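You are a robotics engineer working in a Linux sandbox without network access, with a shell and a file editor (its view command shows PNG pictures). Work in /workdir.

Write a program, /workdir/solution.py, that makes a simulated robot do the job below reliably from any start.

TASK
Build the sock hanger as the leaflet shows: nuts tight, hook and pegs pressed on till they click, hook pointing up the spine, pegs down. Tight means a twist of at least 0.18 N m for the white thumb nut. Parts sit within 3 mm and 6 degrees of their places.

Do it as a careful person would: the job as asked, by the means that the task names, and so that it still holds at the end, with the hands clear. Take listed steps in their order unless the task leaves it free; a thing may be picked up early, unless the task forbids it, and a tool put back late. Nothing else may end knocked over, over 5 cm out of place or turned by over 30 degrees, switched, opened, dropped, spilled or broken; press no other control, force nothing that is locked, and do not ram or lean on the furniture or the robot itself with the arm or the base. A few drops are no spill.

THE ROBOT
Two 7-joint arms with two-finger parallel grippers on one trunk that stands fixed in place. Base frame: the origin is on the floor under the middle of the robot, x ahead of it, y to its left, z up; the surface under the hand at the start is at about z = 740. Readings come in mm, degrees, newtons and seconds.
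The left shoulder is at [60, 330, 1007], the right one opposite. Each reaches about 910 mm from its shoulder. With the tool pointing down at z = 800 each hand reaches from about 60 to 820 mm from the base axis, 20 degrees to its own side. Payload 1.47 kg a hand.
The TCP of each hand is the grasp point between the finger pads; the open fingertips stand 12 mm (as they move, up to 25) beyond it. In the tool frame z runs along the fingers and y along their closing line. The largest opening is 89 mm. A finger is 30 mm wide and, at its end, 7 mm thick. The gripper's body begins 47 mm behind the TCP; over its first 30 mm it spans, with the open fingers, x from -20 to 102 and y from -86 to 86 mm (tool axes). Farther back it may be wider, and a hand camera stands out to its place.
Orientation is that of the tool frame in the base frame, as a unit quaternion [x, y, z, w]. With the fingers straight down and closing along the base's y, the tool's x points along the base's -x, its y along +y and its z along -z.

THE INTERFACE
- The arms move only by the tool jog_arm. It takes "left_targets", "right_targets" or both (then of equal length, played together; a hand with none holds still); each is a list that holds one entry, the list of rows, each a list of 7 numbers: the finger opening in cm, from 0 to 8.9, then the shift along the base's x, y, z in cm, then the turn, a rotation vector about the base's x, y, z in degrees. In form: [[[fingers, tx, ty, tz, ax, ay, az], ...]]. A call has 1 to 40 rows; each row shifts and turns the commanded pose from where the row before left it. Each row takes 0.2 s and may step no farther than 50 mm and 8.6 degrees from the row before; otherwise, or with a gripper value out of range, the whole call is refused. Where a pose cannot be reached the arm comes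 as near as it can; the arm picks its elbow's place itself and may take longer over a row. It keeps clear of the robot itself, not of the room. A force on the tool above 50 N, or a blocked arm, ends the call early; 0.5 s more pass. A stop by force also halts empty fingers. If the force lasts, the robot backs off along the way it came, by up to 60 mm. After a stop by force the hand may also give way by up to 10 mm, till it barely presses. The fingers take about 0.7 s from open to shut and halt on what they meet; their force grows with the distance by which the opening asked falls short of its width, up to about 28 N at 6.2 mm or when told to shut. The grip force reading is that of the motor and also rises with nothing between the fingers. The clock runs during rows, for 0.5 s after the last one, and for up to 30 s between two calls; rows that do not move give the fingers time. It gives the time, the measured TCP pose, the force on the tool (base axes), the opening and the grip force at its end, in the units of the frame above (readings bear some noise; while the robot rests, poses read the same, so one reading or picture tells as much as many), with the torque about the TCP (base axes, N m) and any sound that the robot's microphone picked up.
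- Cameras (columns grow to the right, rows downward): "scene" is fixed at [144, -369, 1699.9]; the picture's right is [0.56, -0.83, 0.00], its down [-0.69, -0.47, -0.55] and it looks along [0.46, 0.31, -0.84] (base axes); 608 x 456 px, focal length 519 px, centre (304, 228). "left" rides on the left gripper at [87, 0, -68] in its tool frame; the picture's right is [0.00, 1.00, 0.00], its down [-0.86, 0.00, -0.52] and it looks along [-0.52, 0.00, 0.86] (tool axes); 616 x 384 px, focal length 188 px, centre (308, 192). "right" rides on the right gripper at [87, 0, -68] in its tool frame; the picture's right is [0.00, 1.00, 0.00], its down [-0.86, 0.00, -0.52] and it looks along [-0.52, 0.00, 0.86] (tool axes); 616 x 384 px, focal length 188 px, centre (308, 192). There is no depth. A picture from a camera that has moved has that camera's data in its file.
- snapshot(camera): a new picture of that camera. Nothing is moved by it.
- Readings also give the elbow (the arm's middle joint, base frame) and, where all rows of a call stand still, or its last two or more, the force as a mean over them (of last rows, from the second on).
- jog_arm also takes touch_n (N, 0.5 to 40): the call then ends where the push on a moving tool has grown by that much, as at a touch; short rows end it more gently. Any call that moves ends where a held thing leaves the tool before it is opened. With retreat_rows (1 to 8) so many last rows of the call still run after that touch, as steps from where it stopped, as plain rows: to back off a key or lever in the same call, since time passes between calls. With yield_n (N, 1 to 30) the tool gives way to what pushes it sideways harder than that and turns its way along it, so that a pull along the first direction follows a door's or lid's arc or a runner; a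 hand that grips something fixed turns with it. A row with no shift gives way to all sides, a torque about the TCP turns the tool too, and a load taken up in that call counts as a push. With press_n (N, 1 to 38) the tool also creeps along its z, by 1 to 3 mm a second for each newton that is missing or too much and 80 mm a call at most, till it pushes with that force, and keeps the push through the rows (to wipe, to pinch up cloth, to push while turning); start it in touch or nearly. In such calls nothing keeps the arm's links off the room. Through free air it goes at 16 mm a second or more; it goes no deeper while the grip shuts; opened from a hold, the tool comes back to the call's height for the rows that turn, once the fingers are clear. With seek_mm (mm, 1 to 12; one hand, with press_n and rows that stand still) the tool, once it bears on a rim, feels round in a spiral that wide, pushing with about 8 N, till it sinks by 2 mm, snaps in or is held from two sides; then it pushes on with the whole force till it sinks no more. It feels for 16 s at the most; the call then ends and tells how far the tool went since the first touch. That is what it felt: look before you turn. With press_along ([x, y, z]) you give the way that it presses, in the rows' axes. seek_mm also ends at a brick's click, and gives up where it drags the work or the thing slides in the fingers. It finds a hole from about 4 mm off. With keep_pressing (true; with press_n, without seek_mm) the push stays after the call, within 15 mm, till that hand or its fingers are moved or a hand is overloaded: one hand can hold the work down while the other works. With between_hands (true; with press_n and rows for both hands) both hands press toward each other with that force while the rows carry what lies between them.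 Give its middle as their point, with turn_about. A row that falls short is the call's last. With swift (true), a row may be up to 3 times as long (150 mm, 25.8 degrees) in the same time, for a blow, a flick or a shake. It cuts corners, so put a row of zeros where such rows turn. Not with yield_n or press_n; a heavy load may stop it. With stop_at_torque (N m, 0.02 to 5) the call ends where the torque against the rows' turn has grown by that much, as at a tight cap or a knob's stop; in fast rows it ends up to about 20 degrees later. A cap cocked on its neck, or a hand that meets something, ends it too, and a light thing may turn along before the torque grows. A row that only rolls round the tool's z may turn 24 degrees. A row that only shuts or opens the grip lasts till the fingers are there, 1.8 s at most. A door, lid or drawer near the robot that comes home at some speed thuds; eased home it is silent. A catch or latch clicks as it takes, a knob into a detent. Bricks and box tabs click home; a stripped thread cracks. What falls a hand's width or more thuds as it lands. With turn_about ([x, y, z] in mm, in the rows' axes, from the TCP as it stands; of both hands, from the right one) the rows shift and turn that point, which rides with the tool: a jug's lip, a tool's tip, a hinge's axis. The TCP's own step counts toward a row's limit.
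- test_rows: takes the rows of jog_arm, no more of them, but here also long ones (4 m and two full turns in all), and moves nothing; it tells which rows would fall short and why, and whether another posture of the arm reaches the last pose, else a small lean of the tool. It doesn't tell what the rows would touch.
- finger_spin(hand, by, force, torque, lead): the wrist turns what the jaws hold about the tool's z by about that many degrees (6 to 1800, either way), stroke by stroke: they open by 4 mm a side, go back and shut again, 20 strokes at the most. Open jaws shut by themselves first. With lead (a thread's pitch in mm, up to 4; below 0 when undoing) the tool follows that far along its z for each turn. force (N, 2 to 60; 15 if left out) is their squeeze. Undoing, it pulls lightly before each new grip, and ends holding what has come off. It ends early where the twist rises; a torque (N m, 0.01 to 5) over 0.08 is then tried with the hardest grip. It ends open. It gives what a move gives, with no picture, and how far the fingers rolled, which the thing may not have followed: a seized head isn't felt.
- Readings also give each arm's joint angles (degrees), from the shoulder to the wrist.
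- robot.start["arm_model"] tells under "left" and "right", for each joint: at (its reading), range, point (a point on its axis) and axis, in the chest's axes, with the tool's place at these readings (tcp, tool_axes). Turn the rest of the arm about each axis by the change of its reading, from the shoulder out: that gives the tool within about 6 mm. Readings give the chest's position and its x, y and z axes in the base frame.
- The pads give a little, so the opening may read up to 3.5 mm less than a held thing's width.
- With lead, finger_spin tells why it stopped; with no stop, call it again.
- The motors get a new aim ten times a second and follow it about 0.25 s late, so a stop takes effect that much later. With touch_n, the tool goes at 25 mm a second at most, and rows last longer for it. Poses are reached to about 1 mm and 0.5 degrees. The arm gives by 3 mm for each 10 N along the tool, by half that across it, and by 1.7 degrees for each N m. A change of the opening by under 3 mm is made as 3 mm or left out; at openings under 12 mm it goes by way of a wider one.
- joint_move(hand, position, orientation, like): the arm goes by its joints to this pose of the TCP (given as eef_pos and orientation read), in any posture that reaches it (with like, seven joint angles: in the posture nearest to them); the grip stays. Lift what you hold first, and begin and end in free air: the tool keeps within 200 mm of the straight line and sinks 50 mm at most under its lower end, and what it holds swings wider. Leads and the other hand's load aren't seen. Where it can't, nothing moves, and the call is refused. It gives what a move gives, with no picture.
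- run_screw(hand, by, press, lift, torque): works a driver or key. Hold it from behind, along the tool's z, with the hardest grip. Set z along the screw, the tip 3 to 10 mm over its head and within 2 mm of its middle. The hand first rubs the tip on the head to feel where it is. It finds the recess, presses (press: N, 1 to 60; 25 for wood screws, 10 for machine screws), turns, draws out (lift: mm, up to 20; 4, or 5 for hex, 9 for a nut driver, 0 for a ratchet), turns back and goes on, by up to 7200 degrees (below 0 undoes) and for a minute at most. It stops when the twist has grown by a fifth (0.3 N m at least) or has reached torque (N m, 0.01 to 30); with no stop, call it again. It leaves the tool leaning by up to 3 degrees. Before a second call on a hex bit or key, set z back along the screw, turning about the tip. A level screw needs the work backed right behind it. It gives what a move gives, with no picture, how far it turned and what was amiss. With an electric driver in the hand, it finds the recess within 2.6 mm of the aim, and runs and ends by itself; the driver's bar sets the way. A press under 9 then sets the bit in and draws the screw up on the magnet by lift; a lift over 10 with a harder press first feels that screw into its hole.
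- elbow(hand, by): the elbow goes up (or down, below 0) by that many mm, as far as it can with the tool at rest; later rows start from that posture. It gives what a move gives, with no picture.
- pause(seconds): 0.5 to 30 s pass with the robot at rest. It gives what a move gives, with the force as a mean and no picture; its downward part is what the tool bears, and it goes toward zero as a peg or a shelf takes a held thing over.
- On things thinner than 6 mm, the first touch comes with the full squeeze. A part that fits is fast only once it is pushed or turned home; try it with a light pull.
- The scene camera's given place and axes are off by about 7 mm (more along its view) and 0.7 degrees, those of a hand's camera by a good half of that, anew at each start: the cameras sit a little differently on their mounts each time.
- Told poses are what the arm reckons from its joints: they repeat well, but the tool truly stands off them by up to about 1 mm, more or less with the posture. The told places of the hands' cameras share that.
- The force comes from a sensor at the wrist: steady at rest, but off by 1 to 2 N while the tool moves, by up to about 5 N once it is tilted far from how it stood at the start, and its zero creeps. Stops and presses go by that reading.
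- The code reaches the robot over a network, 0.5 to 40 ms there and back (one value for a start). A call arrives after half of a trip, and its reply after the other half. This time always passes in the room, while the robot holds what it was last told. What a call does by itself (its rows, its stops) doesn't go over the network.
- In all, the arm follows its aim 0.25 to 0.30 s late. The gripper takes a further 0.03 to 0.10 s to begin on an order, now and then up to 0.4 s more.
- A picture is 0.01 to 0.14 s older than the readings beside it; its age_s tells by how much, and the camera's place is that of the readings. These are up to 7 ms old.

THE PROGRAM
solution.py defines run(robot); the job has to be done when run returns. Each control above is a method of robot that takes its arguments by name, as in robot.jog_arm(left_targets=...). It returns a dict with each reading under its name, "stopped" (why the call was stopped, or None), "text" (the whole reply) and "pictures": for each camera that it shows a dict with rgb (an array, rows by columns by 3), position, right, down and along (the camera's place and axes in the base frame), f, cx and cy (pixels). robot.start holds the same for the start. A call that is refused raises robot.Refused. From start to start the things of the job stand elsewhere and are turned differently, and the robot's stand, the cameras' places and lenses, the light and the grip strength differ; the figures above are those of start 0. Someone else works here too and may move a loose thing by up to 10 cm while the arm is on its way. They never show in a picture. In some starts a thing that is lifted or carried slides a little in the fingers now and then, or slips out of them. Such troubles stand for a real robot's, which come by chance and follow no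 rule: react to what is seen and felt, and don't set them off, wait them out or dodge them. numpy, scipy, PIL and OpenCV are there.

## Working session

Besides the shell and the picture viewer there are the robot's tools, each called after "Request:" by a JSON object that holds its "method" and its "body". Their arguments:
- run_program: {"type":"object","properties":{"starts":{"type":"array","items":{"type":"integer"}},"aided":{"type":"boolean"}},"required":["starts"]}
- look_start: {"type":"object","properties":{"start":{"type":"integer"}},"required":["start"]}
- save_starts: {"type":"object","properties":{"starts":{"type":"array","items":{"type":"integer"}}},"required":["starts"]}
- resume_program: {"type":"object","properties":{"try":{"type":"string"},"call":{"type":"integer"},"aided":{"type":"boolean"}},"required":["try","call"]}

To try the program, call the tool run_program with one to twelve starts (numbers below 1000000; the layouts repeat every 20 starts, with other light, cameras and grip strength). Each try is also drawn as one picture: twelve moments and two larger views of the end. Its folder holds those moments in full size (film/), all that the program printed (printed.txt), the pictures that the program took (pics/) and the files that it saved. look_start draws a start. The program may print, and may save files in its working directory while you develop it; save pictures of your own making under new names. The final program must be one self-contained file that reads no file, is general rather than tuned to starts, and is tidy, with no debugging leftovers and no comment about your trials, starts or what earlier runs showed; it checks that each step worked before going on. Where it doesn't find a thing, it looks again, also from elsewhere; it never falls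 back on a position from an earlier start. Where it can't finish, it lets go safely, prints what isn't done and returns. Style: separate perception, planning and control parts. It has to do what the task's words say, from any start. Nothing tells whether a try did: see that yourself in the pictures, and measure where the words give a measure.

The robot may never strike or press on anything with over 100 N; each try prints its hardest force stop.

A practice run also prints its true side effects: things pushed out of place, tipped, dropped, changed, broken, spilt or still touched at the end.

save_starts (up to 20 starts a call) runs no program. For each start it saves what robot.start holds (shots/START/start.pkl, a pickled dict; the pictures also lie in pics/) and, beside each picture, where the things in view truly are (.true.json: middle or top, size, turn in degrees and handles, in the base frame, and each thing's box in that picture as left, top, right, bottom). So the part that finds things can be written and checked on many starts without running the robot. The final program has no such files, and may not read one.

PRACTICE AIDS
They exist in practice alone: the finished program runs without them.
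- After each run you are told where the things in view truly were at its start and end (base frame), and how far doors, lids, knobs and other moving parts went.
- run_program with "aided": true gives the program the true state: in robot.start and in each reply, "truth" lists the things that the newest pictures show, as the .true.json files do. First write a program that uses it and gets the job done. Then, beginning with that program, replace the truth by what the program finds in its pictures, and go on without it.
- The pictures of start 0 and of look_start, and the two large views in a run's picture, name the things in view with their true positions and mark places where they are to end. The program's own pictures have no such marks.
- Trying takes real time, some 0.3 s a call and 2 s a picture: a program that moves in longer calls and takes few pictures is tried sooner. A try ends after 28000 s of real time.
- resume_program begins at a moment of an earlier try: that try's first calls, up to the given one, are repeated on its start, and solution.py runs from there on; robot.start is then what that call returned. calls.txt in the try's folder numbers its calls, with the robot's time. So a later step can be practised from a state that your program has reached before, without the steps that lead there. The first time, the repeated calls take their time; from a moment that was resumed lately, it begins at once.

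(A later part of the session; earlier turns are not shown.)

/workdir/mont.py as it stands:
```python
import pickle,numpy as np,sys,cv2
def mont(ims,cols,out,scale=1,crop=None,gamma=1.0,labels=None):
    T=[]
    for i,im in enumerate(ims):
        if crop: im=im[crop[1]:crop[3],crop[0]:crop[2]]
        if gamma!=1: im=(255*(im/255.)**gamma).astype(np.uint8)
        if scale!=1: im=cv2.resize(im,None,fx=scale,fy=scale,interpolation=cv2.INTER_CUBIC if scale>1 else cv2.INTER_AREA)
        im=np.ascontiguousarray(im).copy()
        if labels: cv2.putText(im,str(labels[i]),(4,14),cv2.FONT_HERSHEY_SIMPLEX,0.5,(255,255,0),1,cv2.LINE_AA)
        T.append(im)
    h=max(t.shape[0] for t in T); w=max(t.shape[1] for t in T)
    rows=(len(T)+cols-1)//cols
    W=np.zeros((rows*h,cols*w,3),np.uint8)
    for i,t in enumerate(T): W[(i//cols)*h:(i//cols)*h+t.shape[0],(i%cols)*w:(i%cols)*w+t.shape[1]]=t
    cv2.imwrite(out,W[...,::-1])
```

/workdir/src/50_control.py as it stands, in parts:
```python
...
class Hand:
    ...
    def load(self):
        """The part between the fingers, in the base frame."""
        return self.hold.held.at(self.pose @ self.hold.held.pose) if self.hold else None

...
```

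```bash
cd /workdir && sed -n 330,646p src/30_perception.py; cat dev.py dbg_tail.py build.sh
```

```text
# ======================================================================================================
# Perception: the bench and the parts on it
# ======================================================================================================

GRID_CELL, GRID_CORNER, GRID_SIZE = 3.0, np.array([120.0, -900.0]), (600, 330)
LEAFLET_HEIGHT, LEAFLET_LEAN = 275.0, 0.45


def grid_points(z):
    rows, columns = np.indices(GRID_SIZE)
    return np.dstack([GRID_CORNER[0] + GRID_CELL * columns, GRID_CORNER[1] + GRID_CELL * rows, np.full(GRID_SIZE, z)])


def regions(mask, least_area):
    """The outlines of a grid mask's regions in mm, the largest first."""
    outlines = cv2.findContours(mask.astype(np.uint8), cv2.RETR_EXTERNAL, cv2.CHAIN_APPROX_NONE)[0]
    outlines = [(GRID_CORNER + GRID_CELL * outline[:, 0]).astype(np.float32) for outline in outlines]
    return sorted((outline for outline in outlines if cv2.contourArea(outline) > least_area),
                  key=cv2.contourArea, reverse=True)


def side_planes(outline):
    """Upright planes (normal, offset) round an outline's convex hull, facing outward."""
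    return np.insert(ConvexHull(outline).equations, 2, 0.0, axis=1)


def rectangle_planes(outline):
    """The four sides of a rectangular outline, regardless of bumps on them."""
    rough = side_planes(cv2.boxPoints(cv2.minAreaRect(outline)))
    nearest = (outline @ rough[:, :2].T + rough[:, 3]).argmax(1)
    normal = max(rough, key=lambda plane: plane[0])[:2]
    for side in np.flatnonzero(rough[:, 0] < -0.7):
        dx, dy, _, _ = cv2.fitLine(outline[nearest == side], cv2.DIST_L1, 0, 0.01, 0.001).ravel()
        normal = np.array([dy, -dx]) * np.sign(dy)
    planes = []
    for side, plane in enumerate(rough):
        way = direction(bearing(normal) + 90 * round((bearing(plane) - bearing(normal)) / 90))
        planes.append(np.r_[way, -np.median(outline[nearest == side] @ way[:2])])
    return np.array(planes)


def outside(planes, points):
    """How far the points are outside a convex solid; below zero within it."""
    return (points @ planes[:, :3].T + planes[:, 3]).max(-1)


class Bench:
    """The wooden table, the dark board on it, and what stands in the hands' way: leaflet and side walls."""

    def __init__(self, pictures, board_z):
        self.board_z, self.table_z = board_z, board_z - BOARD_THICKNESS
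        cells = grid_points(board_z)
        seen, wood = np.zeros(GRID_SIZE), np.zeros(GRID_SIZE)
        for picture in pictures:
            pixels = picture.project(cells)
            seen += sample(picture.clear, pixels, cv2.INTER_NEAREST)
            wood += sample(picture.classes['wood'] & picture.clear, pixels, cv2.INTER_NEAREST)
        is_wood = cv2.morphologyEx((wood > 0.5 * seen).astype(np.uint8), cv2.MORPH_OPEN, square(3))
        top = regions(is_wood, 20000)
        if not top:
            raise Setback('the table is not in view')
        self.table = side_planes(np.vstack(top))
        on_table = outside(self.table, cells) < -GRID_CELL

        covered = ((wood <= 0.5 * seen) & on_table).astype(np.uint8)
        boards = regions(cv2.morphologyEx(covered, cv2.MORPH_OPEN, square(25)), 100000)
        if not boards:
            raise Setback('the board is not in view')
        self.board = rectangle_planes(boards[0])
        self.ahead = bearing(max(self.board, key=lambda plane: plane[0]))

        covered[outside(self.board, cells) < 20] = 0
        hidden = covered & cv2.dilate(cv2.erode(covered, square(11)), square(19))
        self.leaflets = [self._wedge(outline) for outline in regions(hidden, 10000)]
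        self.walls = [np.r_[-normal, (np.vstack(top) @ normal[:2]).max()][None]
                      for normal in (direction(self.ahead - 90), direction(self.ahead + 90))]

    def _wedge(self, outline):
        """The space that a leaflet and its stand take up, from the foot of the region that they hide."""
        def foot(angle):
            depth = outline @ direction(angle)[:2]
            return outline[np.abs(depth - np.percentile(depth, 8)) < 4]

        angle = max(self.ahead + np.arange(-30, 30, 0.5), key=lambda angle: len(foot(angle)))
        ways = [direction(angle + side) for side in (180, 90, -90)]
        planes = [np.r_[way, -(foot(angle) @ way[:2]).max() - 3] for way in ways]
        planes[0] += LEAFLET_LEAN * np.array([0, 0, 1, -self.table_z])
        return np.vstack([*planes, (0, 0, 1, -self.table_z - LEAFLET_HEIGHT)])

    def ground_z(self, points, margin=0.0):
        return np.where(outside(self.board, points) < margin, self.board_z, self.table_z)

    def room(self, points):
        """The least distance of the points from leaflet and walls."""
        return min(outside(planes, points).min() for planes in self.leaflets + self.walls)

    def room_for_arm(self, stance):
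        """About how far the forearm's bulge stays from the walls; the elbow swings the way the wrist leans."""
        wrist = apply(stance.pose, [(0, 0, -WRIST_BEHIND), (0, 0, -1.6 * WRIST_BEHIND)])
        return min(outside(planes, wrist).min() for planes in self.walls) - FOREARM_BULGE

    def open_view(self, picture):
        """The pixels that show the table or what lies on it."""
        rows, columns = picture.clear.shape
        ends = picture.ground(np.dstack(np.meshgrid(np.arange(1.5, columns, 4), np.arange(1.5, rows, 4))), self.board_z)
        is_open = outside(self.table, ends) < 8
        for planes, share in product(self.leaflets, np.linspace(0.2, 1, 17)):
            is_open &= outside(planes, picture.eye + share * (ends - picture.eye)) > 2
        return cv2.resize(is_open.astype(np.uint8), (columns, rows), interpolation=cv2.INTER_NEAREST) & picture.clear

    def laid(self, kind, attitude, eye, spot):
        """The part in that attitude on the ground, with its middle on the ray from `eye` through `spot`."""
        shape = SHAPES[kind]
        z = self.ground_z(spot) - apply(attitude, shape.hull - shape.middle)[:, 2].min()
        middle = eye + (spot - eye) * (z - eye[2]) / (spot[2] - eye[2])
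        return Part(kind, shifted(*middle) @ attitude @ shifted(*-shape.middle))

    def bears_level(self, part):
        """Whether the part lies wholly on the table, or with its weight well on the board."""
        return (outside(self.board, apply(part.pose, part.shape.weight_at)) < -10
                or outside(self.board, part.cloud).min() > 8)

    def ways_to_lie(self, part):
        """The part as it is and, if it is near the board's edge, leaning on that edge."""
        beyond = part.cloud @ self.board[:, :3].T + self.board[:, 3]
        if beyond.max() < 5 or beyond.max(1).min() > 8:
            return [part]
        edge = self.board[beyond.max(0).argmax()]
        lying = shifted(z=self.board_z - part.hull[:, 2].min()) @ part.pose
        hinge = np.r_[(part.middle - edge[:3] * (edge[:3] @ part.middle + edge[3]))[:2], self.board_z]
        tipping = np.cross(UP, edge[:3]) * np.arcsin(BOARD_THICKNESS / max(beyond.max(), 20))
        return [part, part.at(nudged(shifted(*hinge), np.r_[0, 0, 0, tipping]) @ shifted(*-hinge) @ lying)]


class Scene:
    """What lies where: the loose parts and those that are built in, kept up to date by every picture."""

    def __init__(self, bench):
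        self.bench, self.loose, self.built = bench, [], {}
        self.play = {}      # by how much each bar is swung about its stud

    @property
    def parts(self):
        return self.loose + list(self.built.values())

    @property
    def frame(self):
        return [part for part in self.built.values() if part.kind == 'spine' or part.kind in PIN_X]

    def loose_ones(self, kind):
        return [part for part in self.loose if part.kind == kind]

    def lacks(self, kind):
        return sum(seat.kind == kind for seat in LEAFLET) > sum(part.kind == kind for part in self.parts)

    def build_in(self, seat, pose):
        self.built[seat.name] = Part(seat.kind, pose)
        self._place_assembly(self.built['spine'].pose)

    def take_out(self, seat):
        self.loose.append(self.built.pop(seat.name))

    def update(self, picture, held=None):
        view = picture.behind(held.bodies if held else [])
        whole = view.clear
        view.clear = whole & self.bench.open_view(picture)
        self.follow_assembly(view)
        self.loose = [part for part in self.loose if self._still_there(part, view)]
        if not held:
            self._find_new_parts(view, whole)

    def _place_assembly(self, spine_pose):
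        for seat in LEAFLET:
            if seat.name in self.built:
                base = self.built[seat.parent].pose @ seat.place if seat.parent else spine_pose
                self.built[seat.name].pose = base @ turned('z', self.play.get(seat.name, 0))

    def _bare_frame(self, picture):
        return picture.behind([body for part in self.built.values() if part not in self.frame for body in part.bodies])

    def _frame_in(self, picture, within, swings):
        """Copies of the frame's parts, at most that far shifted and swung, as the picture shows them; else None."""
        trials, spine = [], self.built['spine'].pose
        for swing in swings:
            trial = [part.at(spine @ turned('z', swing) @ inverse(spine) @ part.pose) for part in self.frame]
            trials.append((slide_onto_colour(trial, picture, within) if within else 1, trial))
        trials = [trial for _, trial in sorted(trials, key=lambda entry: -entry[0])[:4]]
        for trial in trials:
            fit(trial, [picture], LYING)
        best = max(trials, key=lambda trial: agreement(trial, [picture]))
        cover = min(picture.cover(part) for part in best[1:] or best)
        return best if agreement(best, [picture]) > (0.7 * SURE if cover > 0.85 else SURE) and cover > 0.5 else None

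    def follow_assembly(self, picture):
        frame = self.frame
        if not frame or picture.blur(frame[0].middle) > 3 or np.mean([picture.shows(part) for part in frame]) < 0.4:
            return
        bare = self._bare_frame(picture)
        found = [self._frame_in(bare, 0, [0]), self._frame_in(bare, 20, range(-8, 9, 2))]
        found = [trial for trial in found if trial] or [self._frame_in(picture, 150, range(-60, 61, 3))]
        if found[0] is None:
            return
        spine, *bars = max(found, key=lambda trial: agreement(trial, [bare]))
        is_sharp = picture.blur(spine.middle) < 1.8
        for bar in bars:
            if is_sharp and bare.shows(bar) > 0.5:
                fit([bar], [bare], LYING, NARROW_SEARCH)
                self.play[f'{bar.kind} bar'] = np.clip(yaw_of(inverse(spine.pose) @ bar.pose), -2.5, 2.5)
        if is_sharp or np.abs(spine.hull - frame[0].hull).max() > 5:
            self._place_assembly(level(*spine.pose[:2, 3], self.bench.board_z, yaw_of(spine.pose)))

    def locate_seat(self, seat, picture):
        """The seat's pose as this very picture shows the frame round it; None if it doesn't show."""
        parent, own = self.built[seat.parent], self.built.get(seat.name)
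        believed = parent.pose @ seat.place
        carriers = [copy(part) for part in (self.frame if parent.kind == 'spine' else [parent]) if part is not own]
        view = self._bare_frame(picture).behind(own.bodies if own else []).around(believed[:3, 3], 100)
        fit(carriers, [view], ANCHORED)
        pose = carriers[0].pose @ seat.place
        return level(*pose[:2, 3], believed[2, 3], yaw_of(pose)) if agreement(carriers, [view]) > 0.75 * SURE else None

    def misfit(self, seat, picture):
        """How far, in mm and degrees, the built part is off its seat; without end if it doesn't show there."""
        place = self.locate_seat(seat, picture)
        if place is None:
            return np.inf, np.inf
        guesses = [Part(seat.kind, place @ turned('z', swing)) for swing in (0, 7, -7)]
        for guess in guesses:
            fit([guess], [picture], ANCHORED)
        best = max(guesses, key=lambda guess: agreement([guess], [picture]))
        if picture.cover(best) < 0.4 or agreement([best], [picture]) < 0.6 * SURE:
            return np.inf, np.inf
        return gap(best.pose[:3, 3], place[:3, 3]), 0 if seat.kind == 'nut' else abs(yaw_of(inverse(place) @ best.pose))

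    def _still_there(self, part, view):
        blur, shown = view.blur(part.middle), view.shows(part)
        if shown < 0.6 or blur > 3.5:
            return True
        may_flip = not part.examined and blur < 0.8 * part.blur
        trial = best_fit(self._guesses(part, view) if may_flip else [copy(part)], [view], LYING)
        has_moved = gap(trial.middle, part.middle) > 2 + 3 * blur
        if view.cover(trial) < 0.5 and agreement([trial], [view]) < SURE:
            return shown < 0.8 or view.cover(part) > 0.3
        if shown > 0.8 and (blur < part.blur or has_moved):
            part.pose, part.blur, part.examined = trial.pose, blur, part.examined and not has_moved
        return True

    def _guesses(self, part, picture, rolls=(0,), swings=(0, 180)):
        """The part where it is, rolled about its length and swung round by these angles."""
        axis = 'x' if part.kind in PIN_X else 'y'
        yaw = bearing(part.pose[:3, 0]) if axis == 'x' else yaw_of(part.pose)
        return [self.bench.laid(part.kind, turned('z', yaw + swing) @ turned(axis, roll), picture.eye, part.middle)
                for roll, swing in product(rolls, swings)]

    def _find_new_parts(self, view, whole):
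        fringe = cv2.dilate(1 - whole, square(3)) > 0
        for colour in ('pink', 'teal', 'white'):
            kinds = [kind for kind in SHAPES if SHAPES[kind].colour == colour and not self._is_used_up(kind)]
            known = [body for part in self.parts if part.shape.colour == colour for body in part.bodies]
            fresh = view.classes[colour] & view.clear & (1 - view.silhouette(known, margin=3))
            count, labels, stats, middles = cv2.connectedComponentsWithStats(cv2.morphologyEx(fresh, cv2.MORPH_CLOSE, square(3)))
            for label in range(1, count if kinds else 0):
                blur = view.blur(view.ground(middles[label], self.bench.board_z))
                if blur > 3.5 or not 200 < stats[label, cv2.CC_STAT_AREA] * blur ** 2 < 30000:
                    continue
                blob = labels == label
                for part in explain_blob(view, blob, kinds, self.bench):
                    may_be_more = part.kind in ('short', 'nut') and (blob & fringe).any()
                    if view.shows(part) > 0.8 and not may_be_more:
                        self._admit(part, view, blur)

    def _is_used_up(self, kind):
        return all(seat.name in self.built for seat in LEAFLET if seat.kind == kind)

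    def _admit(self, part, view, blur):
        if view.cover(part) < 0.5 or (part.shape.colour == 'white' and agreement([part], [view]) < 0.3):
            return
        alike = [other.cloud for other in self.parts if other.shape.colour == part.shape.colour]
        if not alike or (cKDTree(np.vstack(alike)).query(part.cloud)[0] < 5).mean() < 0.5:
            part.blur = blur
            self.loose.append(part)

    def come_to_rest(self, part):
        """How a part that is let go just over the ground is likely to lie: on the side that is nearest to down."""
        attitude = part.pose[:3, :3]
        axis = np.abs(attitude[2]).argmax()
        levelling = Rotation.align_vectors([UP], [attitude[:, axis] * np.sign(attitude[2, axis])])[0].as_matrix()
        return self.bench.laid(part.kind, pose_of((0, 0, 0), levelling @ attitude), part.middle + 1000 * UP, part.middle)

    def lies_flat(self, part, picture):
        """Whether the picture shows the part lying level and face up; if so, it is posed by it."""
        best = best_fit(self._guesses(part, picture, rolls=(0, 180)), [picture], LYING)
        is_flat = tilt_of(best.pose) < 1 and agreement([best], [picture]) > SURE and self.bench.bears_level(best)
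        if is_flat:
            part.pose, part.blur, part.examined = best.pose, picture.blur(best.middle), True
        return is_flat

    def find_attitude(self, part, pictures):
        """Poses a part that may lean, or lie on its side or back, by pictures from several places; False if it can't."""
        if part.kind in ('nut', 'hook'):
            guesses = self._guesses(part, pictures[0], (0, 45, 90, 180), range(0, 360, 30))
        else:
            guesses = self._guesses(part, pictures[0], (0, 30, -30, 90, -90, 180))
        guesses = [way for guess in guesses for way in self.bench.ways_to_lie(guess)]
        for guess in guesses:
            slide_onto_colour([guess], pictures[0])
            slide_in_depth(guess, pictures)
            fit([guess], pictures, ANYHOW)
        guesses = sorted(guesses, key=lambda guess: -merit(guess, pictures))[:5]
        for guess in guesses:
            fit([guess], pictures, ANYHOW)
        best = max(guesses, key=lambda guess: merit(guess, pictures))
        flat = best_fit(self._guesses(best, pictures[0]), pictures, LYING)
        if self.bench.bears_level(flat) and merit(flat, pictures) > merit(best, pictures) - 0.2 * (tilt_of(best.pose) < 25):
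            best = flat
        part.pose, part.blur, part.examined = best.pose, min(picture.blur(best.middle) for picture in pictures), True
        return merit(best, pictures) > 0.9
"""development helpers: loads the sources and replays logged pictures"""
import glob,pickle,time
for f in sorted(glob.glob('/workdir/src/*.py')): exec(compile(open(f).read(),f,'exec'))
from mont import mont
np.set_printoptions(suppress=True,precision=2,linewidth=200)
NAME={'white hanger spine':'spine','long teal bar':'long','short teal bar':'short','pink hanger peg':'peg','white hanger hook':'hook','white thumb nut':'nut'}
CENTRE=dict(spine=(0,0,13.5),long=(0,-6,7),short=(0,-6,7),peg=(0,-25.7,6),hook=(0,33,8),nut=(0,0,9))
def boxes_of(tool,opening):
    return [apply(tool,np.array(list(product(*b.T)))) for b in gripper_boxes(opening)]
def pic(l,mount=np.zeros(6)):
    return Picture(l,mount).behind(boxes_of(l['tool'],l['opening'])[:8])
def overlay(parts,p,rgb,size=300,pad=12):
    ms=[m for q in parts if (m:=p.matches(q,1.5))]
    if not ms: return np.zeros((10,10,3),np.uint8)
    uv=np.vstack([m.pixels for m in ms])
    x0,y0=np.maximum(uv.min(0)-pad,0).astype(int); x1,y1=(uv.max(0)+pad).astype(int)
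    im=(255*(rgb[y0:y1,x0:x1]/255.)**.65).astype(np.uint8); s=size/max(im.shape[:2])
    im=cv2.resize(im,None,fx=s,fy=s,interpolation=cv2.INTER_CUBIC)
    for m in ms:
        for q,o,w in zip(m.pixels,m.offset,m.strength):
            cv2.circle(im,tuple((((q-(x0,y0)+.5)*s-.5)*8).round().astype(int)),7,(0,255,0) if w>.2 and abs(o)<.8 else (255,0,0),-1,cv2.LINE_AA,3)
    return im
def draw_bench(b,parts=(),s=.4):
    im=np.full((int(1000*s),int(1800*s),3),255,np.uint8)
    X,Y=np.meshgrid(1120-np.arange(im.shape[0])/s,900-np.arange(im.shape[1])/s,indexing='ij'); P=np.dstack([X,Y,0*X+b.table_z])
    im[outside(b.table,P)<0]=(220,190,130); im[outside(b.board,P)<0]=(60,60,70)
    for pl in b.leaflets+b.walls: im[outside(pl,P)<0]//=np.array([1,2,2],np.uint8)
    for q in parts:
        for body in q.bodies: fill(im,np.c_[(900-body[:,1])*s,(1120-body[:,0])*s],dict(pink=(255,60,160),teal=(0,200,180),white=(255,255,255))[q.shape.colour])
    return im
def truths(L):
    T={}
    for l in L:
        for t in l['truth'] or []:
            if t['name'] in NAME: T[t['name'],tuple(np.round(np.array(t['centre'])/6))]=t
    return list(T.values())
def err(q,T):
    c=apply(q.pose,CENTRE[q.kind]); t=min((t for t in T if NAME[t['name']]==q.kind),key=lambda t:gap(t['centre'],c))
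    return np.r_[c-t['centre'],0 if q.kind=='nut' else wrapped(yaw_of(q.pose)-t['yaw']),tilt_of(q.pose),t['tilt']]
class Replay:
    def __init__(s,d):
        s.d=d if d.startswith('runs') else sorted(glob.glob(f'runs/*{d}'))[-1]; s.S=pickle.load(open(s.d+'/shots.pkl','rb'))
        s.F=[f for f in sorted(glob.glob(s.d+'/pics/*.png')) if '/000_' not in f]
        assert len(s.F)==len(s.S),(len(s.F),len(s.S))
    def rgb(s,i): return cv2.imread(s.F[i])[...,::-1]
    def pic(s,i,mount=None):
        l=s.S[i]
        if mount is None: mount=next(x['mount'] for x in s.S[::-1] if x['hand']==l['hand'])
        return Picture(dict(l['shot'],rgb=s.rgb(i)),mount).behind(boxes_of(l['tool'],l['opening'])[:8])
    def scene(s,i):
        l=s.S[i]; b=Bench.__new__(Bench); vars(b).update(l['bench'])
        if 'standing' in l['bench']:
            if not hasattr(s,'b'): s.b=Bench([s.pic(k) for k in range(8)],s.S[-1]['bench']['board_z'])
            b=s.b
        sc=Scene(b); sc.play=dict(l['play'])
        sc.loose=[Part(*q) for q in l['loose']]; sc.built={a:Part(*q) for a,q in l['built'].items()}
        return sc
    def held(s,i):
        l=s.S[i]; return l['held'] and Part(l['held'][0],l['tool']@l['held'][1])
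    def truth(s,i): return [t for t in s.S[i]['truth'] if t['name'] in NAME]


# ---- development wrapper
import pickle, functools, traceback, time as _time
_NAME={'white hanger spine':'spine','long teal bar':'long','short teal bar':'short','pink hanger peg':'peg','white hanger hook':'hook','white thumb nut':'nut'}
_CENTRE=dict(spine=(0,0,13.5),long=(0,-6,7),short=(0,-6,7),peg=(0,-25.7,6),hook=(0,33,8),nut=(0,0,9))
_G=dict(depth=0,n=0,shots=[],truth=[],b=None,f=None)
def _log(*a):
    t=_G['b'].link.readings['t'] if _G['b'] else 0
    _G['f'].write(f"{t:7.1f} {'  '*_G['depth']}"+' '.join(str(x) for x in a)+'\n'); _G['f'].flush()
def _r(v,n=1): return '['+','.join(f'{x:.{n}f}' for x in np.ravel(v))+']'
def _err(kind,pose):
    T=[t for t in _G['truth'] if _NAME.get(t['name'])==kind]
    if not T: return ''
    c=apply(pose,_CENTRE[kind]); t=min(T,key=lambda t:gap(t['centre'],c))
    return f" err{_r(np.r_[c-t['centre'],0 if kind=='nut' else wrapped(yaw_of(pose)-t['yaw'])])}tt{t.get('tilt')}"
def _s(x):
    if isinstance(x,Part): return f"<{x.kind} {_r(x.middle,0)} y{yaw_of(x.pose):.0f} t{tilt_of(x.pose):.0f}>"
    if isinstance(x,Hold): return f"<hold {x.hand} g{[g is x.grip for g in GRIPS[x.held.kind]].index(True)} {_s(x.stance)} c{x.cost:.1f} {'fits' if x.fits else 'relay'}>"
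    if isinstance(x,Stance): return f"{_r(x.position)}f{x.facing:.0f}p{x.pitch:.0f}"
    if isinstance(x,(Seat,Hand)): return x.name
    if isinstance(x,(Picture,Scene,Builder)) or callable(x): return ''
    if isinstance(x,np.ndarray): return _r(np.r_[x[:3,3],yaw_of(x)]) if x.shape==(4,4) else _r(x,2)
    if isinstance(x,(tuple,list)): return '('+' '.join(_s(y) for y in x)+')'
    if isinstance(x,float): return f'{x:.2f}'
    return str(x)
def _trace(owner,name,enter=True,extra=None):
    f=owner[name] if isinstance(owner,dict) else getattr(owner,name)
    @functools.wraps(f)
    def g(*a,**k):
        if enter: _log('>',name,_s(a))
        _G['depth']+=1
        try: r=f(*a,**k)
        except Setback as e:
            _G['depth']-=1; _log('!',name,e); raise
        _G['depth']-=1
        _log('<' if enter else '=',name,'' if enter else _s(a),'->',_s(r),extra(r,*a) if extra else '')
        return r
    if isinstance(owner,dict): owner[name]=g
    else: setattr(owner,name,g)
_call=Link.call
def _logged(self,control,**k):
    _G['n']+=1
    before=self.clicks; st=_call(self,control,**k); R=self.readings
    h=k.get('hand') or k.get('camera') or ('left' if 'left_targets' in k else 'right')
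    if control=='snapshot':
        b=_G['b']; hand=b.hands[h]; _G['truth']=R.get('truth') or []
        sc=b.scene
        _G['shots'].append(dict(call=_G['n'],t=R['t'],hand=h,shot={a:v for a,v in R['pictures'][h].items() if a!='rgb'},tool=hand.pose,opening=hand.width,mount=hand.mount.copy(),truth=_G['truth'],
            held=(hand.hold.held.kind,hand.hold.held.pose.copy()) if hand.hold else None,site=b.site,play=dict(sc.play) if sc else None,
            bench=dict(vars(sc.bench)) if sc else None,loose=[(q.kind,q.pose.copy(),q.blur,q.examined) for q in sc.loose] if sc else None,built={a:(q.kind,q.pose.copy()) for a,q in sc.built.items()} if sc else None))
        _log(f"#{_G['n']} picture {len(_G['shots'])-1} {h}")
    else:
        rows=k.get(h+'_targets',[[]])[0]
        _log(f"#{_G['n']} {control} {h} {len(rows)}",{a:v for a,v in k.items() if 'targets' not in a and a!='hand'} or '',_r(R[h+'_eef_pos']),'F',_r(R[h+'_ft_force']),'w',R[h+'_gripper_width'],'CLICK' if self.clicks>before else '',(st or '')[:110],R.get('heard') or '',R.get('fingers rolled') if control=='finger_spin' else '')
    R.pop('heard',None)
    return st
Link.call=_logged
for _n in 'prepare search_for probe_board calibrate_camera take lay_down line_up put_in tighten press_on build recover look_at'.split(): _trace(Builder,_n)
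for _n in 'grasp slip_on click_home set_down hold_down'.split(): _trace(Hand,_n)
_trace(Hand,'screw_down'); _trace(Hand,'feel_toward',False)
_trace(Builder,'examine',True,lambda r,b,q,p: _s(q)+_err(q.kind,q.pose)+f' agr{agreement([q],[p]):.2f}')
_trace(Scene,'locate_seat',False); _trace(Scene,'misfit',False)
_trace(Scene,'find_attitude',False,lambda r,sc,q,P: f'merit{merit(q,P):.2f}')
_trace(globals(),'refit_held',False,lambda r,held,tool,p: '' if r is None else f"d{_r(r.pose[:3,3]-held.pose[:3,3])} tilt{tilt_of(tool@r.pose):.1f} agr{agreement([r.at(tool@r.pose)],[p]):.2f}"+_err(r.kind,tool@r.pose))
for _n in 'calibrate next_part choose_site resting_place'.split(): _trace(globals(),_n,False)
_update=Scene.update
def _upd(self,picture,held=None):
    old=list(self.loose); sp=self.built['spine'].pose.copy() if self.built else None
    _update(self,picture,held)
    new=[q for q in self.loose if q not in old]; gone=[q for q in old if q not in self.loose]
    txt=''.join(' +'+_s(q)+_err(q.kind,q.pose) for q in new)+''.join(' -'+_s(q) for q in gone)
    if sp is not None:
        q=self.built['spine'].pose
        if np.abs(q-sp).max()>1e-6: txt+=f" frame{_r(np.r_[(q-sp)[:2,3],wrapped(yaw_of(q)-yaw_of(sp))])}"+_err('spine',q)+' play'+_r(list(self.play.values()))
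    if txt: _log('scene',txt)
Scene.update=_upd
def run(robot):
    _G['f']=open('trace.txt','w'); b=_G['b']=Builder(robot)
    try: b.run()
    except Exception:
        _log(traceback.format_exc()); print(traceback.format_exc()[-700:])
    finally:
        pickle.dump(_G['shots'],open('shots.pkl','wb'))
        print('t',b.link.readings['t'],'cpu',round(_time.process_time()))
#!/bin/bash
cd /workdir; cat src/*.py > solution.py
[ "$1" = dbg ] && cat dbg_tail.py >> solution.py
[ -n "$2" ] && echo "$2" >> solution.py
python3 -c "import solution" && wc -l solution.py
```

```bash
cd /workdir && python3 -c "
import pickle,numpy as np
S=pickle.load(open('shots/0/start.pkl','rb'))
print(S.keys())
for h in ('left','right'):
    m=S['arm_model'][h]
    for k,v in m.items(): print(h,k,np.round(np.array(v),3).tolist())
print(S['chest position'],S['chest axes'])
"; ls runs | tail -30; ls *.py
```

```text
dict_keys(['stopped', 'text', 't', 'left_eef_pos', 'left_orientation', 'left_ft_force', 'left_torque', 'left_gripper_width', 'left_grasp_force', 'left_joint angles', 'left_elbow', 'right_eef_pos', 'right_orientation', 'right_ft_force', 'right_torque', 'right_gripper_width', 'right_grasp_force', 'right_joint angles', 'right_elbow', 'chest position', 'chest axes', 'pictures', 'arm_model'])
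left at [42.25, -14.36, -4.36, 111.87, -1.09, 82.42, -141.82]
left range [[-175.0, 175.0], [-116.0, 118.0], [-175.0, 175.0], [-3.0, 181.0], [-175.0, 175.0], [-95.0, 178.0], [-175.0, 175.0]]
left point [[60.0, 330.0, 0.0], [60.0, 330.0, 0.0], [6.2, 378.8, 283.8], [46.4, 347.7, 296.8], [322.3, 132.7, 328.6], [322.3, 132.7, 328.6], [382.1, 85.7, 231.7]]
left axis [[0.0, 0.0, -1.0], [0.672, 0.74, 0.0], [0.184, -0.167, -0.969], [0.616, 0.788, -0.019], [-0.779, 0.613, 0.131], [0.618, 0.786, -0.0], [-0.0, 0.0, 1.0]]
005_start0
006_start0
007_start0
008_start0
009_start0
010_start0
011_start0
012_start0
013_start0
014_start1
014_start11
014_start13
014_start6
015_start0
015_start3
016_start1
016_start10
016_start11
016_start13
016_start14
016_start15
016_start17
016_start19
016_start2
016_start4
016_start6
016_start9
017_start4
018_start4
019_start4
base.py
dbg_tail.py
dev.py
dimfit.py
exp.py
mont.py
rect.py
solution.py
summ.py
t1.py
t2.py
t3.py
t4.py
t5.py
t6.py
t7.py
t8.py
t9.py
vis.py
xlib.pyTraceback (most recent call last):
    return bound(*args, **kwds)
numpy._core._exceptions._UFuncOutputCastingError: Cannot cast ufunc 'multiply' output from dtype('float64') to dtype('bool') with casting rule 'same_kind'

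During handling of the above exception, another exception occurred:

Traceback (most recent call last):
  File "<string>", line 7, in <module>
    for k,v in m.items(): print(h,k,np.round(np.array(v),3).tolist())
                                    ~~~~~~~~^^^^^^^^^^^^^^^
numpy._core._exceptions._UFuncOutputCastingError: Cannot cast ufunc 'multiply' output from dtype('float64') to dtype('bool') with casting rule 'same_kind'
```

```bash
cd /workdir && python3 -c "
import pickle,numpy as np
S=pickle.load(open('shots/0/start.pkl','rb'))
for h in ('left','right'):
    m=S['arm_model'][h]
    for k,v in m.items(): print(h,k,v)
print(S['chest position'],S['chest axes'])
for i in range(1,20):
    try: S=pickle.load(open(f'shots/{i}/start.pkl','rb'))
    except Exception as e: continue
    print(i,S['chest position'],S['left_eef_pos'],S['left_joint angles'],S['right_eef_pos'],S['right_joint angles'])
"; cat solution.py | head -80; cat runs/019_start4/printed.txt | head -60
```

```text
left at [42.25, -14.36, -4.36, 111.87, -1.09, 82.42, -141.82]
left range [[-175.0, 175.0], [-116.0, 118.0], [-175.0, 175.0], [-3.0, 181.0], [-175.0, 175.0], [-95.0, 178.0], [-175.0, 175.0]]
left point [[60.0, 330.0, 0.0], [60.0, 330.0, 0.0], [6.2, 378.8, 283.8], [46.4, 347.7, 296.8], [322.3, 132.7, 328.6], [322.3, 132.7, 328.6], [382.1, 85.7, 231.7]]
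left axis [[0.0, 0.0, -1.0], [0.6723, 0.7403, 0.0], [0.1836, -0.1667, -0.9688], [0.6159, 0.7876, -0.0188], [-0.7794, 0.6126, 0.1314], [0.618, 0.7862, -0.0001], [-0.0004, 0.0004, 1.0]]
left slides [False, False, False, False, False, False, False]
left tcp [382.1, 85.7, 81.9]
left tool_axes [[-1.0, -0.0002, -0.0004], [-0.0002, 1.0, -0.0004], [0.0004, -0.0004, -1.0]]
right at [83.88, -40.08, -58.62, 124.43, -33.81, 80.95, -141.52]
right range [[-175.0, 175.0], [-116.0, 118.0], [-175.0, 175.0], [-3.0, 181.0], [-175.0, 175.0], [-95.0, 178.0], [-175.0, 175.0]]
right point [[60.0, -330.0, 0.0], [60.0, -330.0, 0.0], [39.9, -517.6, 224.2], [86.7, -501.5, 241.8], [386.4, -318.9, 251.9], [386.4, -318.9, 251.9], [446.1, -271.6, 155.0]]
right axis [[0.0, 0.0, 1.0], [-0.9943, 0.1065, 0.0], [-0.0686, -0.6401, 0.7652], [-0.4482, 0.705, 0.5496], [0.7739, 0.6138, -0.1562], [-0.6214, 0.7835, 0.0001], [0.0008, 0.0008, -1.0]]
right slides [False, False, False, False, False, False, False]
right tcp [446.2, -271.4, 5.2]
right tool_axes [[-1.0, 0.0011, -0.0008], [0.0011, 1.0, 0.0008], [0.0008, 0.0008, -1.0]]
[-0.2, 0.1, 1006.9] [[1.0, 0.0, 0.0], [0.0, 1.0, 0.0], [0.0, 0.0, 1.0]]
1 [0.1, -0.1, 1006.9] [462.0, 268.0, 999.9] [83.6, -34.1, -61.7, 123.8, -30.6, 76.0, -145.3] [446.3, -123.1, 1010.7] [42.2, -7.8, -13.2, 118.0, -1.9, 69.4, -150.4]
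2 [-0.1, -0.1, 1006.8] [441.5, 272.3, 1029.3] [72.3, -32.0, -51.1, 123.7, -24.9, 78.9, -148.9] [424.9, -184.6, 1031.5] [81.5, -28.0, -49.1, 122.6, -21.3, 77.4, -139.3]
3 [0.1, 0.0, 1007.0] [470.8, 194.8, 997.6] [37.0, -8.6, -17.7, 120.7, -2.8, 67.4, -159.5] [412.9, -210.0, 1052.2] [79.4, -33.7, -46.4, 122.4, -23.9, 82.8, -138.6]
4 [-0.0, -0.0, 1006.8] [349.9, 175.5, 1096.1] [58.7, -31.6, -21.9, 122.3, -11.3, 87.5, -139.8] [457.4, -71.9, 995.0] [27.5, -0.2, 5.5, 112.5, 0.0, 67.7, -147.0]
5 [-0.1, 0.0, 1007.1] [388.9, 43.3, 1066.4] [33.4, -8.4, 7.0, 109.7, 1.0, 78.7, -139.8] [397.6, -385.5, 1092.0] [-60.6, -35.1, 36.2, 120.5, 19.8, 89.2, 150.0]
6 [0.0, -0.2, 1007.1] [445.4, 127.0, 1061.1] [41.1, -8.8, -12.2, 110.7, -1.9, 77.8, -150.6] [555.9, -341.3, 995.5] [104.5, -37.5, -86.6, 105.1, -38.2, 80.0, -153.6]
7 [-0.1, -0.1, 1007.0] [450.7, 104.7, 990.8] [27.0, -4.4, 2.8, 117.9, 0.2, 66.5, -150.2] [414.5, -336.4, 1031.3] [-60.2, -37.9, 45.1, 128.4, 26.1, 81.3, 154.0]
8 [0.1, -0.1, 1006.8] [455.9, 192.8, 1041.8] [71.2, -17.5, -45.5, 116.7, -12.8, 76.1, -149.8] [527.8, -209.7, 994.4] [-64.7, 31.0, 94.0, 108.7, -31.9, 76.1, -141.6]
9 [0.1, 0.1, 1006.9] [465.5, 261.8, 1012.5] [84.8, -32.7, -61.6, 121.2, -29.1, 77.5, -145.5] [439.5, -144.5, 1007.4] [83.4, -17.6, -51.4, 121.0, -14.4, 70.7, -141.8]
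10 [0.1, 0.0, 1007.1] [450.5, 105.7, 1023.7] [27.3, -5.4, 2.4, 113.6, 0.2, 71.8, -150.3] [374.5, -272.4, 1065.8] [71.4, -46.4, -40.3, 127.5, -28.0, 91.0, -139.5]
11 [-0.1, 0.1, 1007.3] [370.6, 277.6, 1096.4] [58.3, -39.8, -32.1, 123.5, -19.9, 91.6, -148.1] [451.0, -103.7, 994.3] [30.1, -4.3, 0.0, 117.2, 0.0, 67.2, -150.0]
12 [-0.1, 0.3, 1006.9] [455.5, 85.8, 987.8] [28.1, -1.7, 3.6, 115.4, 0.0, 66.3, -148.2] [391.0, -247.9, 1065.9] [74.3, -41.1, -42.3, 124.7, -26.2, 88.3, -139.2]
13 [-0.0, 0.2, 1007.0] [445.9, 124.4, 1046.4] [41.0, -8.4, -12.0, 112.8, -1.8, 75.4, -150.4] [379.5, -264.3, 1066.5] [73.1, -44.9, -41.2, 126.4, -27.8, 90.5, -139.0]
14 [0.1, -0.1, 1006.8] [410.8, 212.9, 1029.6] [37.9, -22.1, -16.4, 127.5, -6.4, 73.9, -155.7] [412.6, -210.4, 1049.1] [79.6, -33.7, -46.8, 122.8, -24.1, 82.6, -138.6]
15 [0.1, 0.0, 1007.0] [425.1, 182.6, 1074.9] [38.8, -17.1, -14.2, 116.1, -4.2, 80.5, -154.2] [437.6, -152.8, 1012.0] [83.2, -19.7, -51.3, 121.3, -16.0, 71.9, -141.2]
16 [-0.1, -0.1, 1006.9] [456.8, 69.9, 998.5] [27.2, -0.1, 6.0, 111.8, 0.0, 68.4, -146.8] [362.0, -288.6, 1092.1] [72.8, -50.2, -38.6, 124.4, -29.0, 97.7, -138.5]
17 [0.1, 0.0, 1007.0] [445.5, 268.7, 1070.9] [66.2, -26.5, -45.2, 116.6, -18.7, 83.4, -153.6] [428.4, -174.8, 999.0] [82.4, -25.1, -51.5, 126.0, -20.5, 71.4, -139.5]
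18 [0.1, 0.1, 1007.1] [458.0, 65.3, 1011.6] [29.0, 0.2, 4.6, 109.3, 0.0, 70.5, -146.4] [459.5, -403.5, 989.9] [-59.5, -18.6, 44.2, 126.4, 13.9, 67.7, 157.7]
19 [0.1, -0.1, 1007.1] [441.9, 263.1, 1011.9] [75.1, -32.5, -53.2, 125.8, -26.2, 76.5, -146.8] [427.0, -177.9, 1062.6] [83.4, -27.1, -48.6, 116.9, -20.2, 82.1, -139.2]
"""Builds the sock hanger of the leaflet: spine, two bars, two nuts, hook, ten pegs.

Lengths are in mm, angles in degrees, poses are 4x4 matrices in the base frame.
The file runs from geometry and part models over perception, planning and control to the job itself.
"""
from collections import namedtuple
from copy import copy
from dataclasses import dataclass, replace
from functools import cache
from itertools import product

import cv2
import numpy as np
from scipy.optimize import least_squares
from scipy.spatial import ConvexHull, cKDTree
from scipy.spatial.transform import Rotation


class Setback(Exception):
    """A step didn't go as planned; the job looks again and tries anew."""


# ======================================================================================================
# Geometry
# ======================================================================================================

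UP = np.array([0.0, 0.0, 1.0])


def pose_of(position, rotation=np.eye(3)):
    pose = np.eye(4)
    pose[:3, :3], pose[:3, 3] = rotation, position
    return pose


def shifted(x=0.0, y=0.0, z=0.0):
    return pose_of((x, y, z))


def turned(axis, angle):
    return pose_of((0, 0, 0), Rotation.from_euler(axis, angle, degrees=True).as_matrix())


def level(x, y, z, yaw):
    return shifted(x, y, z) @ turned('z', yaw)


def twisted(twist):
    return pose_of(twist[:3], Rotation.from_rotvec(twist[3:]).as_matrix())


def nudged(pose, step):
    """The pose shifted and turned about its own origin, both in base axes."""
    return pose_of(pose[:3, 3] + step[:3], Rotation.from_rotvec(step[3:]).as_matrix() @ pose[:3, :3])


def inverse(pose):
    return pose_of(-pose[:3, :3].T @ pose[:3, 3], pose[:3, :3].T)


def apply(pose, points):
    return np.asarray(points, float) @ pose[:3, :3].T + pose[:3, 3]


def bearing(vector):
    return float(np.degrees(np.arctan2(vector[1], vector[0])))


def direction(angle):
    return np.array([np.cos(np.radians(angle)), np.sin(np.radians(angle)), 0.0])


def wrapped(angle):
    return (angle + 180) % 360 - 180


def yaw_of(pose):
    return wrapped(bearing(pose[:3, 1]) - 90)


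r start [745, -263, 832] 107 0 q [-13, 59, 37, 58, -33, 72, -88] E [333, -361, 1122] 
r   settle -10 dt1.5 [745, -262, 832] 107 0 q [4, 54, 3, 59, -3, 68, -100] E [326, -309, 1139] 
width: 0.0
right_grasp_force: 23.0
right_joint angles: [4.0, 53.5, 3.1, 59.1, -2.9, 67.5, -100.0]
right_elbow: [325.9, -309.1, 1138.9]
chest position: [-0.0, -0.0, 1006.8]
chest axes: [[1.0, 0.0, 0.0], [0.0, 1.0, 0.0], [0.0, 0.0, 1.0]]
hardest press of base, trunk or arm so far: 36 N
stops so far: 3
r park [329, -330, 999] 0 0 q [0, -42, 0, 147, 0, 75, 0] E [-97, -330, 1260] 
r   settle -25 dt1.0 [329, -330, 999] 0 0 q [13, -43, -10, 147, -7, 76, 7] E [-95, -374, 1257] 
r mid [560, -150, 830] 20 0 q [23, 22, -3, 113, 2, 46, -1] E [205, -272, 1260] 
r   settle -25 dt1.1 [560, -150, 830] 20 0 q [37, 23, -19, 113, 10, 46, -7] E [196, -247, 1258] 
r far+120 [700, -280, 830] 125 0 q [6, 42, -2, 80, 1, 58, -121] E [293, -309, 1191] 
r near-130 [480, -100, 830] -100 0 q [68, 17, -40, 125, 16, 44, 117] E [139, -228, 1275] 
r near-100 [479, -100, 860] -70 0 q [65, 12, -37, 124, 10, 46, 92] E [132, -252, 1285] 
r p60 [481, -100, 860] -70 60 q [87, 41, -43, 105, -26, 74, 128] E [109, -111, 1202] 
r p0 [480, -100, 860] -70 0 q [64, 12, -36, 124, 9, 47, 92] E [133, -252, 1285] 
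r   settle -41 dt0.8 [480, -100, 859] -70 0 q [64, 12, -36, 124, 9, 47, 92] E [133, -252, 1285] 
r -63 [620, -200, 860] -50 0 q [42, 31, -34, 99, 20, 56, 50] E [219, -228, 1237] 
r p60 [620, -200, 860] -50 60 q [88, 56, -68, 117, -20, 30, 103] E [116, -77, 1153] 
r p0 [620, -200, 860] -50 0 q [40, 30, -32, 99, 19, 56, 51] E [220, -232, 1238] 
r far p20 [799, -200, 829] 10 20 q [18, 52, -13, 70, 15, 39, -8] E [314, -258, 1145] 
r left [560, 60, 830] 0 0 q [50, 41, -16, 82, 12, 58, 31] E [220, -163, 1194] 
r park [330, -330, 999] 0 0 q [36, -48, -27, 146, -20, 79, 21] E [-76, -460, 1237] 
r flip0 [560, -100, 870] -10 0 q [47, 23, -25, 106, 12, 54, 26] E [184, -229, 1258] 
r flip1 [560, -100, 871] -10 60 q [108, 62, -83, 140, -35, -15, 103] E [27, -66, 1140] 
r flip2 [560, -100, 869] 24 60 q [88, 77, -84, 140, -31, -70, 85] E [123, -45, 1065] 
r flip3 [560, -99, 871] 60 30 q [60, 61, -77, 100, -86, -78, 79] E [235, -128, 1138] 
r flip4 [560, -101, 870] 60 0 q [46, 73, -77, 51, -112, -91, 118] E [292, -160, 1082] 
r   settle -45 dt5.0 [560, -100, 870] 60 0 q [-34, 53, 77, 102, -54, 73, -2] E [288, -420, 1176] 
```

```bash
cd /workdir && tail -75 solution.py; cat summ.py
```

```text
        self.move(goal.raised(fit.entry + 3), within=1.5)
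        self.feel_toward(goal.raised(fit.rest - 3))
        if self.pose[2, 3] > goal.position[2] + fit.rest + 3:
            self.jog([self.row()] * 5, press_n=5, seek_mm=4)
        return self.pose[2, 3] < goal.position[2] + fit.rest + 3

    def click_home(self, stance):
        """Presses down harder and harder until it clicks; tells whether it did."""
        self.move(stance.raised(4), within=1.5)
        way = -UP - 0.35 * direction(heading(self.name, stance.position))      # a pressing arm gives way outward
        clicks, zero, depth, stopped = self.link.clicks, self.push, 0.0, None
        while self.link.clicks == clicks and not stopped and self.push - zero < HARDEST_PRESS - 1.5 and depth < 50:
            step = min(6.0, (HARDEST_PRESS - self.push + zero) / 1.6)
            stopped = self.jog([self.row(way * step / 2)] * 2 + [self.row()])
            depth += step
        if not stopped:
            self.jog([self.row(-way * depth / 3)] * 3)
        self.move(stance.raised(20))
        return self.link.clicks > clicks

    def hold_down(self, stance):
        """Pins the work to the board until the hand's next move."""
        self.move(stance.raised(6))
        self.jog([self.row()] * 5, press_n=10, press_along=[0, 0, -1], keep_pressing=True)
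        if abs(self.pose[2, 3] - stance.position[2]) > 5:
            raise Setback('the finger missed the bar that it is to hold')

    def screw_down(self):
        """Spins the nut between the fingers; returns the angle after which it was tight, or None."""
        self.hold, angle = None, 0.0
        for _ in range(4):
            stopped = self.link.call('finger_spin', hand=self.name, by=1080, force=15, torque=NUT_TORQUE, lead=NUT_LEAD)
            self.opening = self.width
            angle += self.link.readings['fingers rolled']
            if stopped:
                return angle if 'torque asked' in stopped else None
        return None

def run(robot):
    import pickle
    link=Link.__new__(Link); link.robot=robot; link.readings=dict(robot.start); link.clicks=0
    H={}
    for n in SIDE:
        h=Hand.__new__(Hand); h.link=link; h.name=n; h.opening=0; h.hold=None; h.roll_sign=-1; H[n]=h
    r=H['right']; LOG=[]
    def show(h,tag,st=None):
        s=h.stance
        LOG.append((h.name,tag,h.pose,h.read('joint angles'),h.read('elbow'),st))
        print(h.name[0],tag,np.round(s.position).astype(int).tolist(),round(wrapped(s.facing)),round(s.pitch),'q',np.round(h.read('joint angles')).astype(int).tolist(),'E',np.round(h.read('elbow')).astype(int).tolist(),(st or '')[:70])
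    show(r,'start')
    def settle(h,q3=None):
        q=list(h.read('joint angles')); t=link.readings['t']
        goal=-25-0.17*q[6] if q3 is None else q3
        like=[q[0]-0.7*(goal-q[2]),q[1],goal,q[3],-0.4*goal,abs(q[5]),q[6]]
        try:
            st=link.call('joint_move',hand=h.name,position=list(h.read('eef_pos')),orientation=list(h.read('orientation')),like=like)
        except Setback as e: st=str(e); print(e)
        show(h,f'  settle {goal:.0f} dt{link.readings["t"]-t:.1f}',st)
    def go(h,s,tag):
        st=h.jog(h.rows_through([s])+[h.row()]); show(h,tag,st)
    settle(r); print(link.readings['text'][-300:])
    go(r,PARKED['right'],'park'); settle(r)
    go(r,Stance(np.array([560,-150,830.]),20.,0.),'mid'); settle(r)
    go(r,Stance(np.array([700,-280,830.]),125.,0.),'far+120'); 
    go(r,Stance(np.array([480,-100,830.]),-100.,0.),'near-130'); 
    go(r,Stance(np.array([480,-100,860.]),-70.,0.),'near-100'); 
    go(r,Stance(np.array([480,-100,860.]),-70.,60.),'p60'); 
    go(r,Stance(np.array([480,-100,860.]),-70.,0.),'p0'); settle(r)
    go(r,Stance(np.array([620,-200,860.]),-50.,0.),'-63'); 
    go(r,Stance(np.array([620,-200,860.]),-50.,60.),'p60'); 
    go(r,Stance(np.array([620,-200,860.]),-50.,0.),'p0'); 
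    go(r,Stance(np.array([800,-200,830.]),10.,20.),'far p20'); 
    go(r,Stance(np.array([560,60,830.]),0.,0.),'left'); 
    go(r,PARKED['right'],'park')
    go(r,Stance(np.array([560,-100,870.]),-10.,0.),'flip0');go(r,Stance(np.array([560,-100,870.]),-10.,60.),'flip1');go(r,Stance(np.array([560,-100,870.]),24.,60.),'flip2');go(r,Stance(np.array([560,-100,870.]),60.,30.),'flip3');go(r,Stance(np.array([560,-100,870.]),60.,0.),'flip4'); settle(r)
import sys,re
def summ(d):
    L=open(d+'/trace.txt').read().split('\n'); cur=None; out=[]; inclick=False; lastF=0
    for l in L:
        t=l[:7].strip(); s=l[8:].strip()
        if s.startswith('> build'):
            if cur: out.append(cur)
            cur=f"{float(t):.0f} {s[10:-1].replace(' of the ',' ').replace(' bar','')}:"
        if cur is None: continue
        if m:=re.match(r'> grasp \((\w)\w+ <hold \w+ (g\d+) .*f(-?\d+)p(-?\d+) .* (\w+)>',s): cur+=f" {m[1].upper()}{m[2]}"+(f"p{m[4]}" if m[4]!='0' else '')+('~' if m[5]=='relay' else '')
        elif m:=re.match(r'= find_attitude.*t(\d+)>.*merit(.*)',s): cur+=f" att{m[1]}/{m[2]}"
        elif m:=re.match(r'= refit_held.* d(\[.*?\]) tilt(\S+) agr(\S+)',s): cur+=f" d{m[1]}t{m[2]}a{m[3][1:]}"
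        elif 'seek_mm' in s: cur+=' SEEK'
        elif m:=re.match(r'= misfit.*-> \((.*)\)',s): cur+=f" mf({m[1]})"
        elif 'CLICK' in s: cur+=' click@'+re.search(r'F \[.*?,.*?,(.*?)\]',s)[1]
        elif 'finger_spin' in s: cur+=' spin'+s.split()[-1]
        elif s.startswith('! build'): cur+=' !!'+s[8:70]
        elif s.startswith('> search_for'): cur+=' SEARCH'
        elif m:=re.match(r'scene.* frame(\[.*?\])',s):
            v=eval(m[1])
            if max(map(abs,v))>2: cur+=' fr'+m[1]
    if cur: out.append(cur)
    return out
if __name__=='__main__':
    for d in sys.argv[1:]: print(d); print('\n'.join(summ(d)))
```

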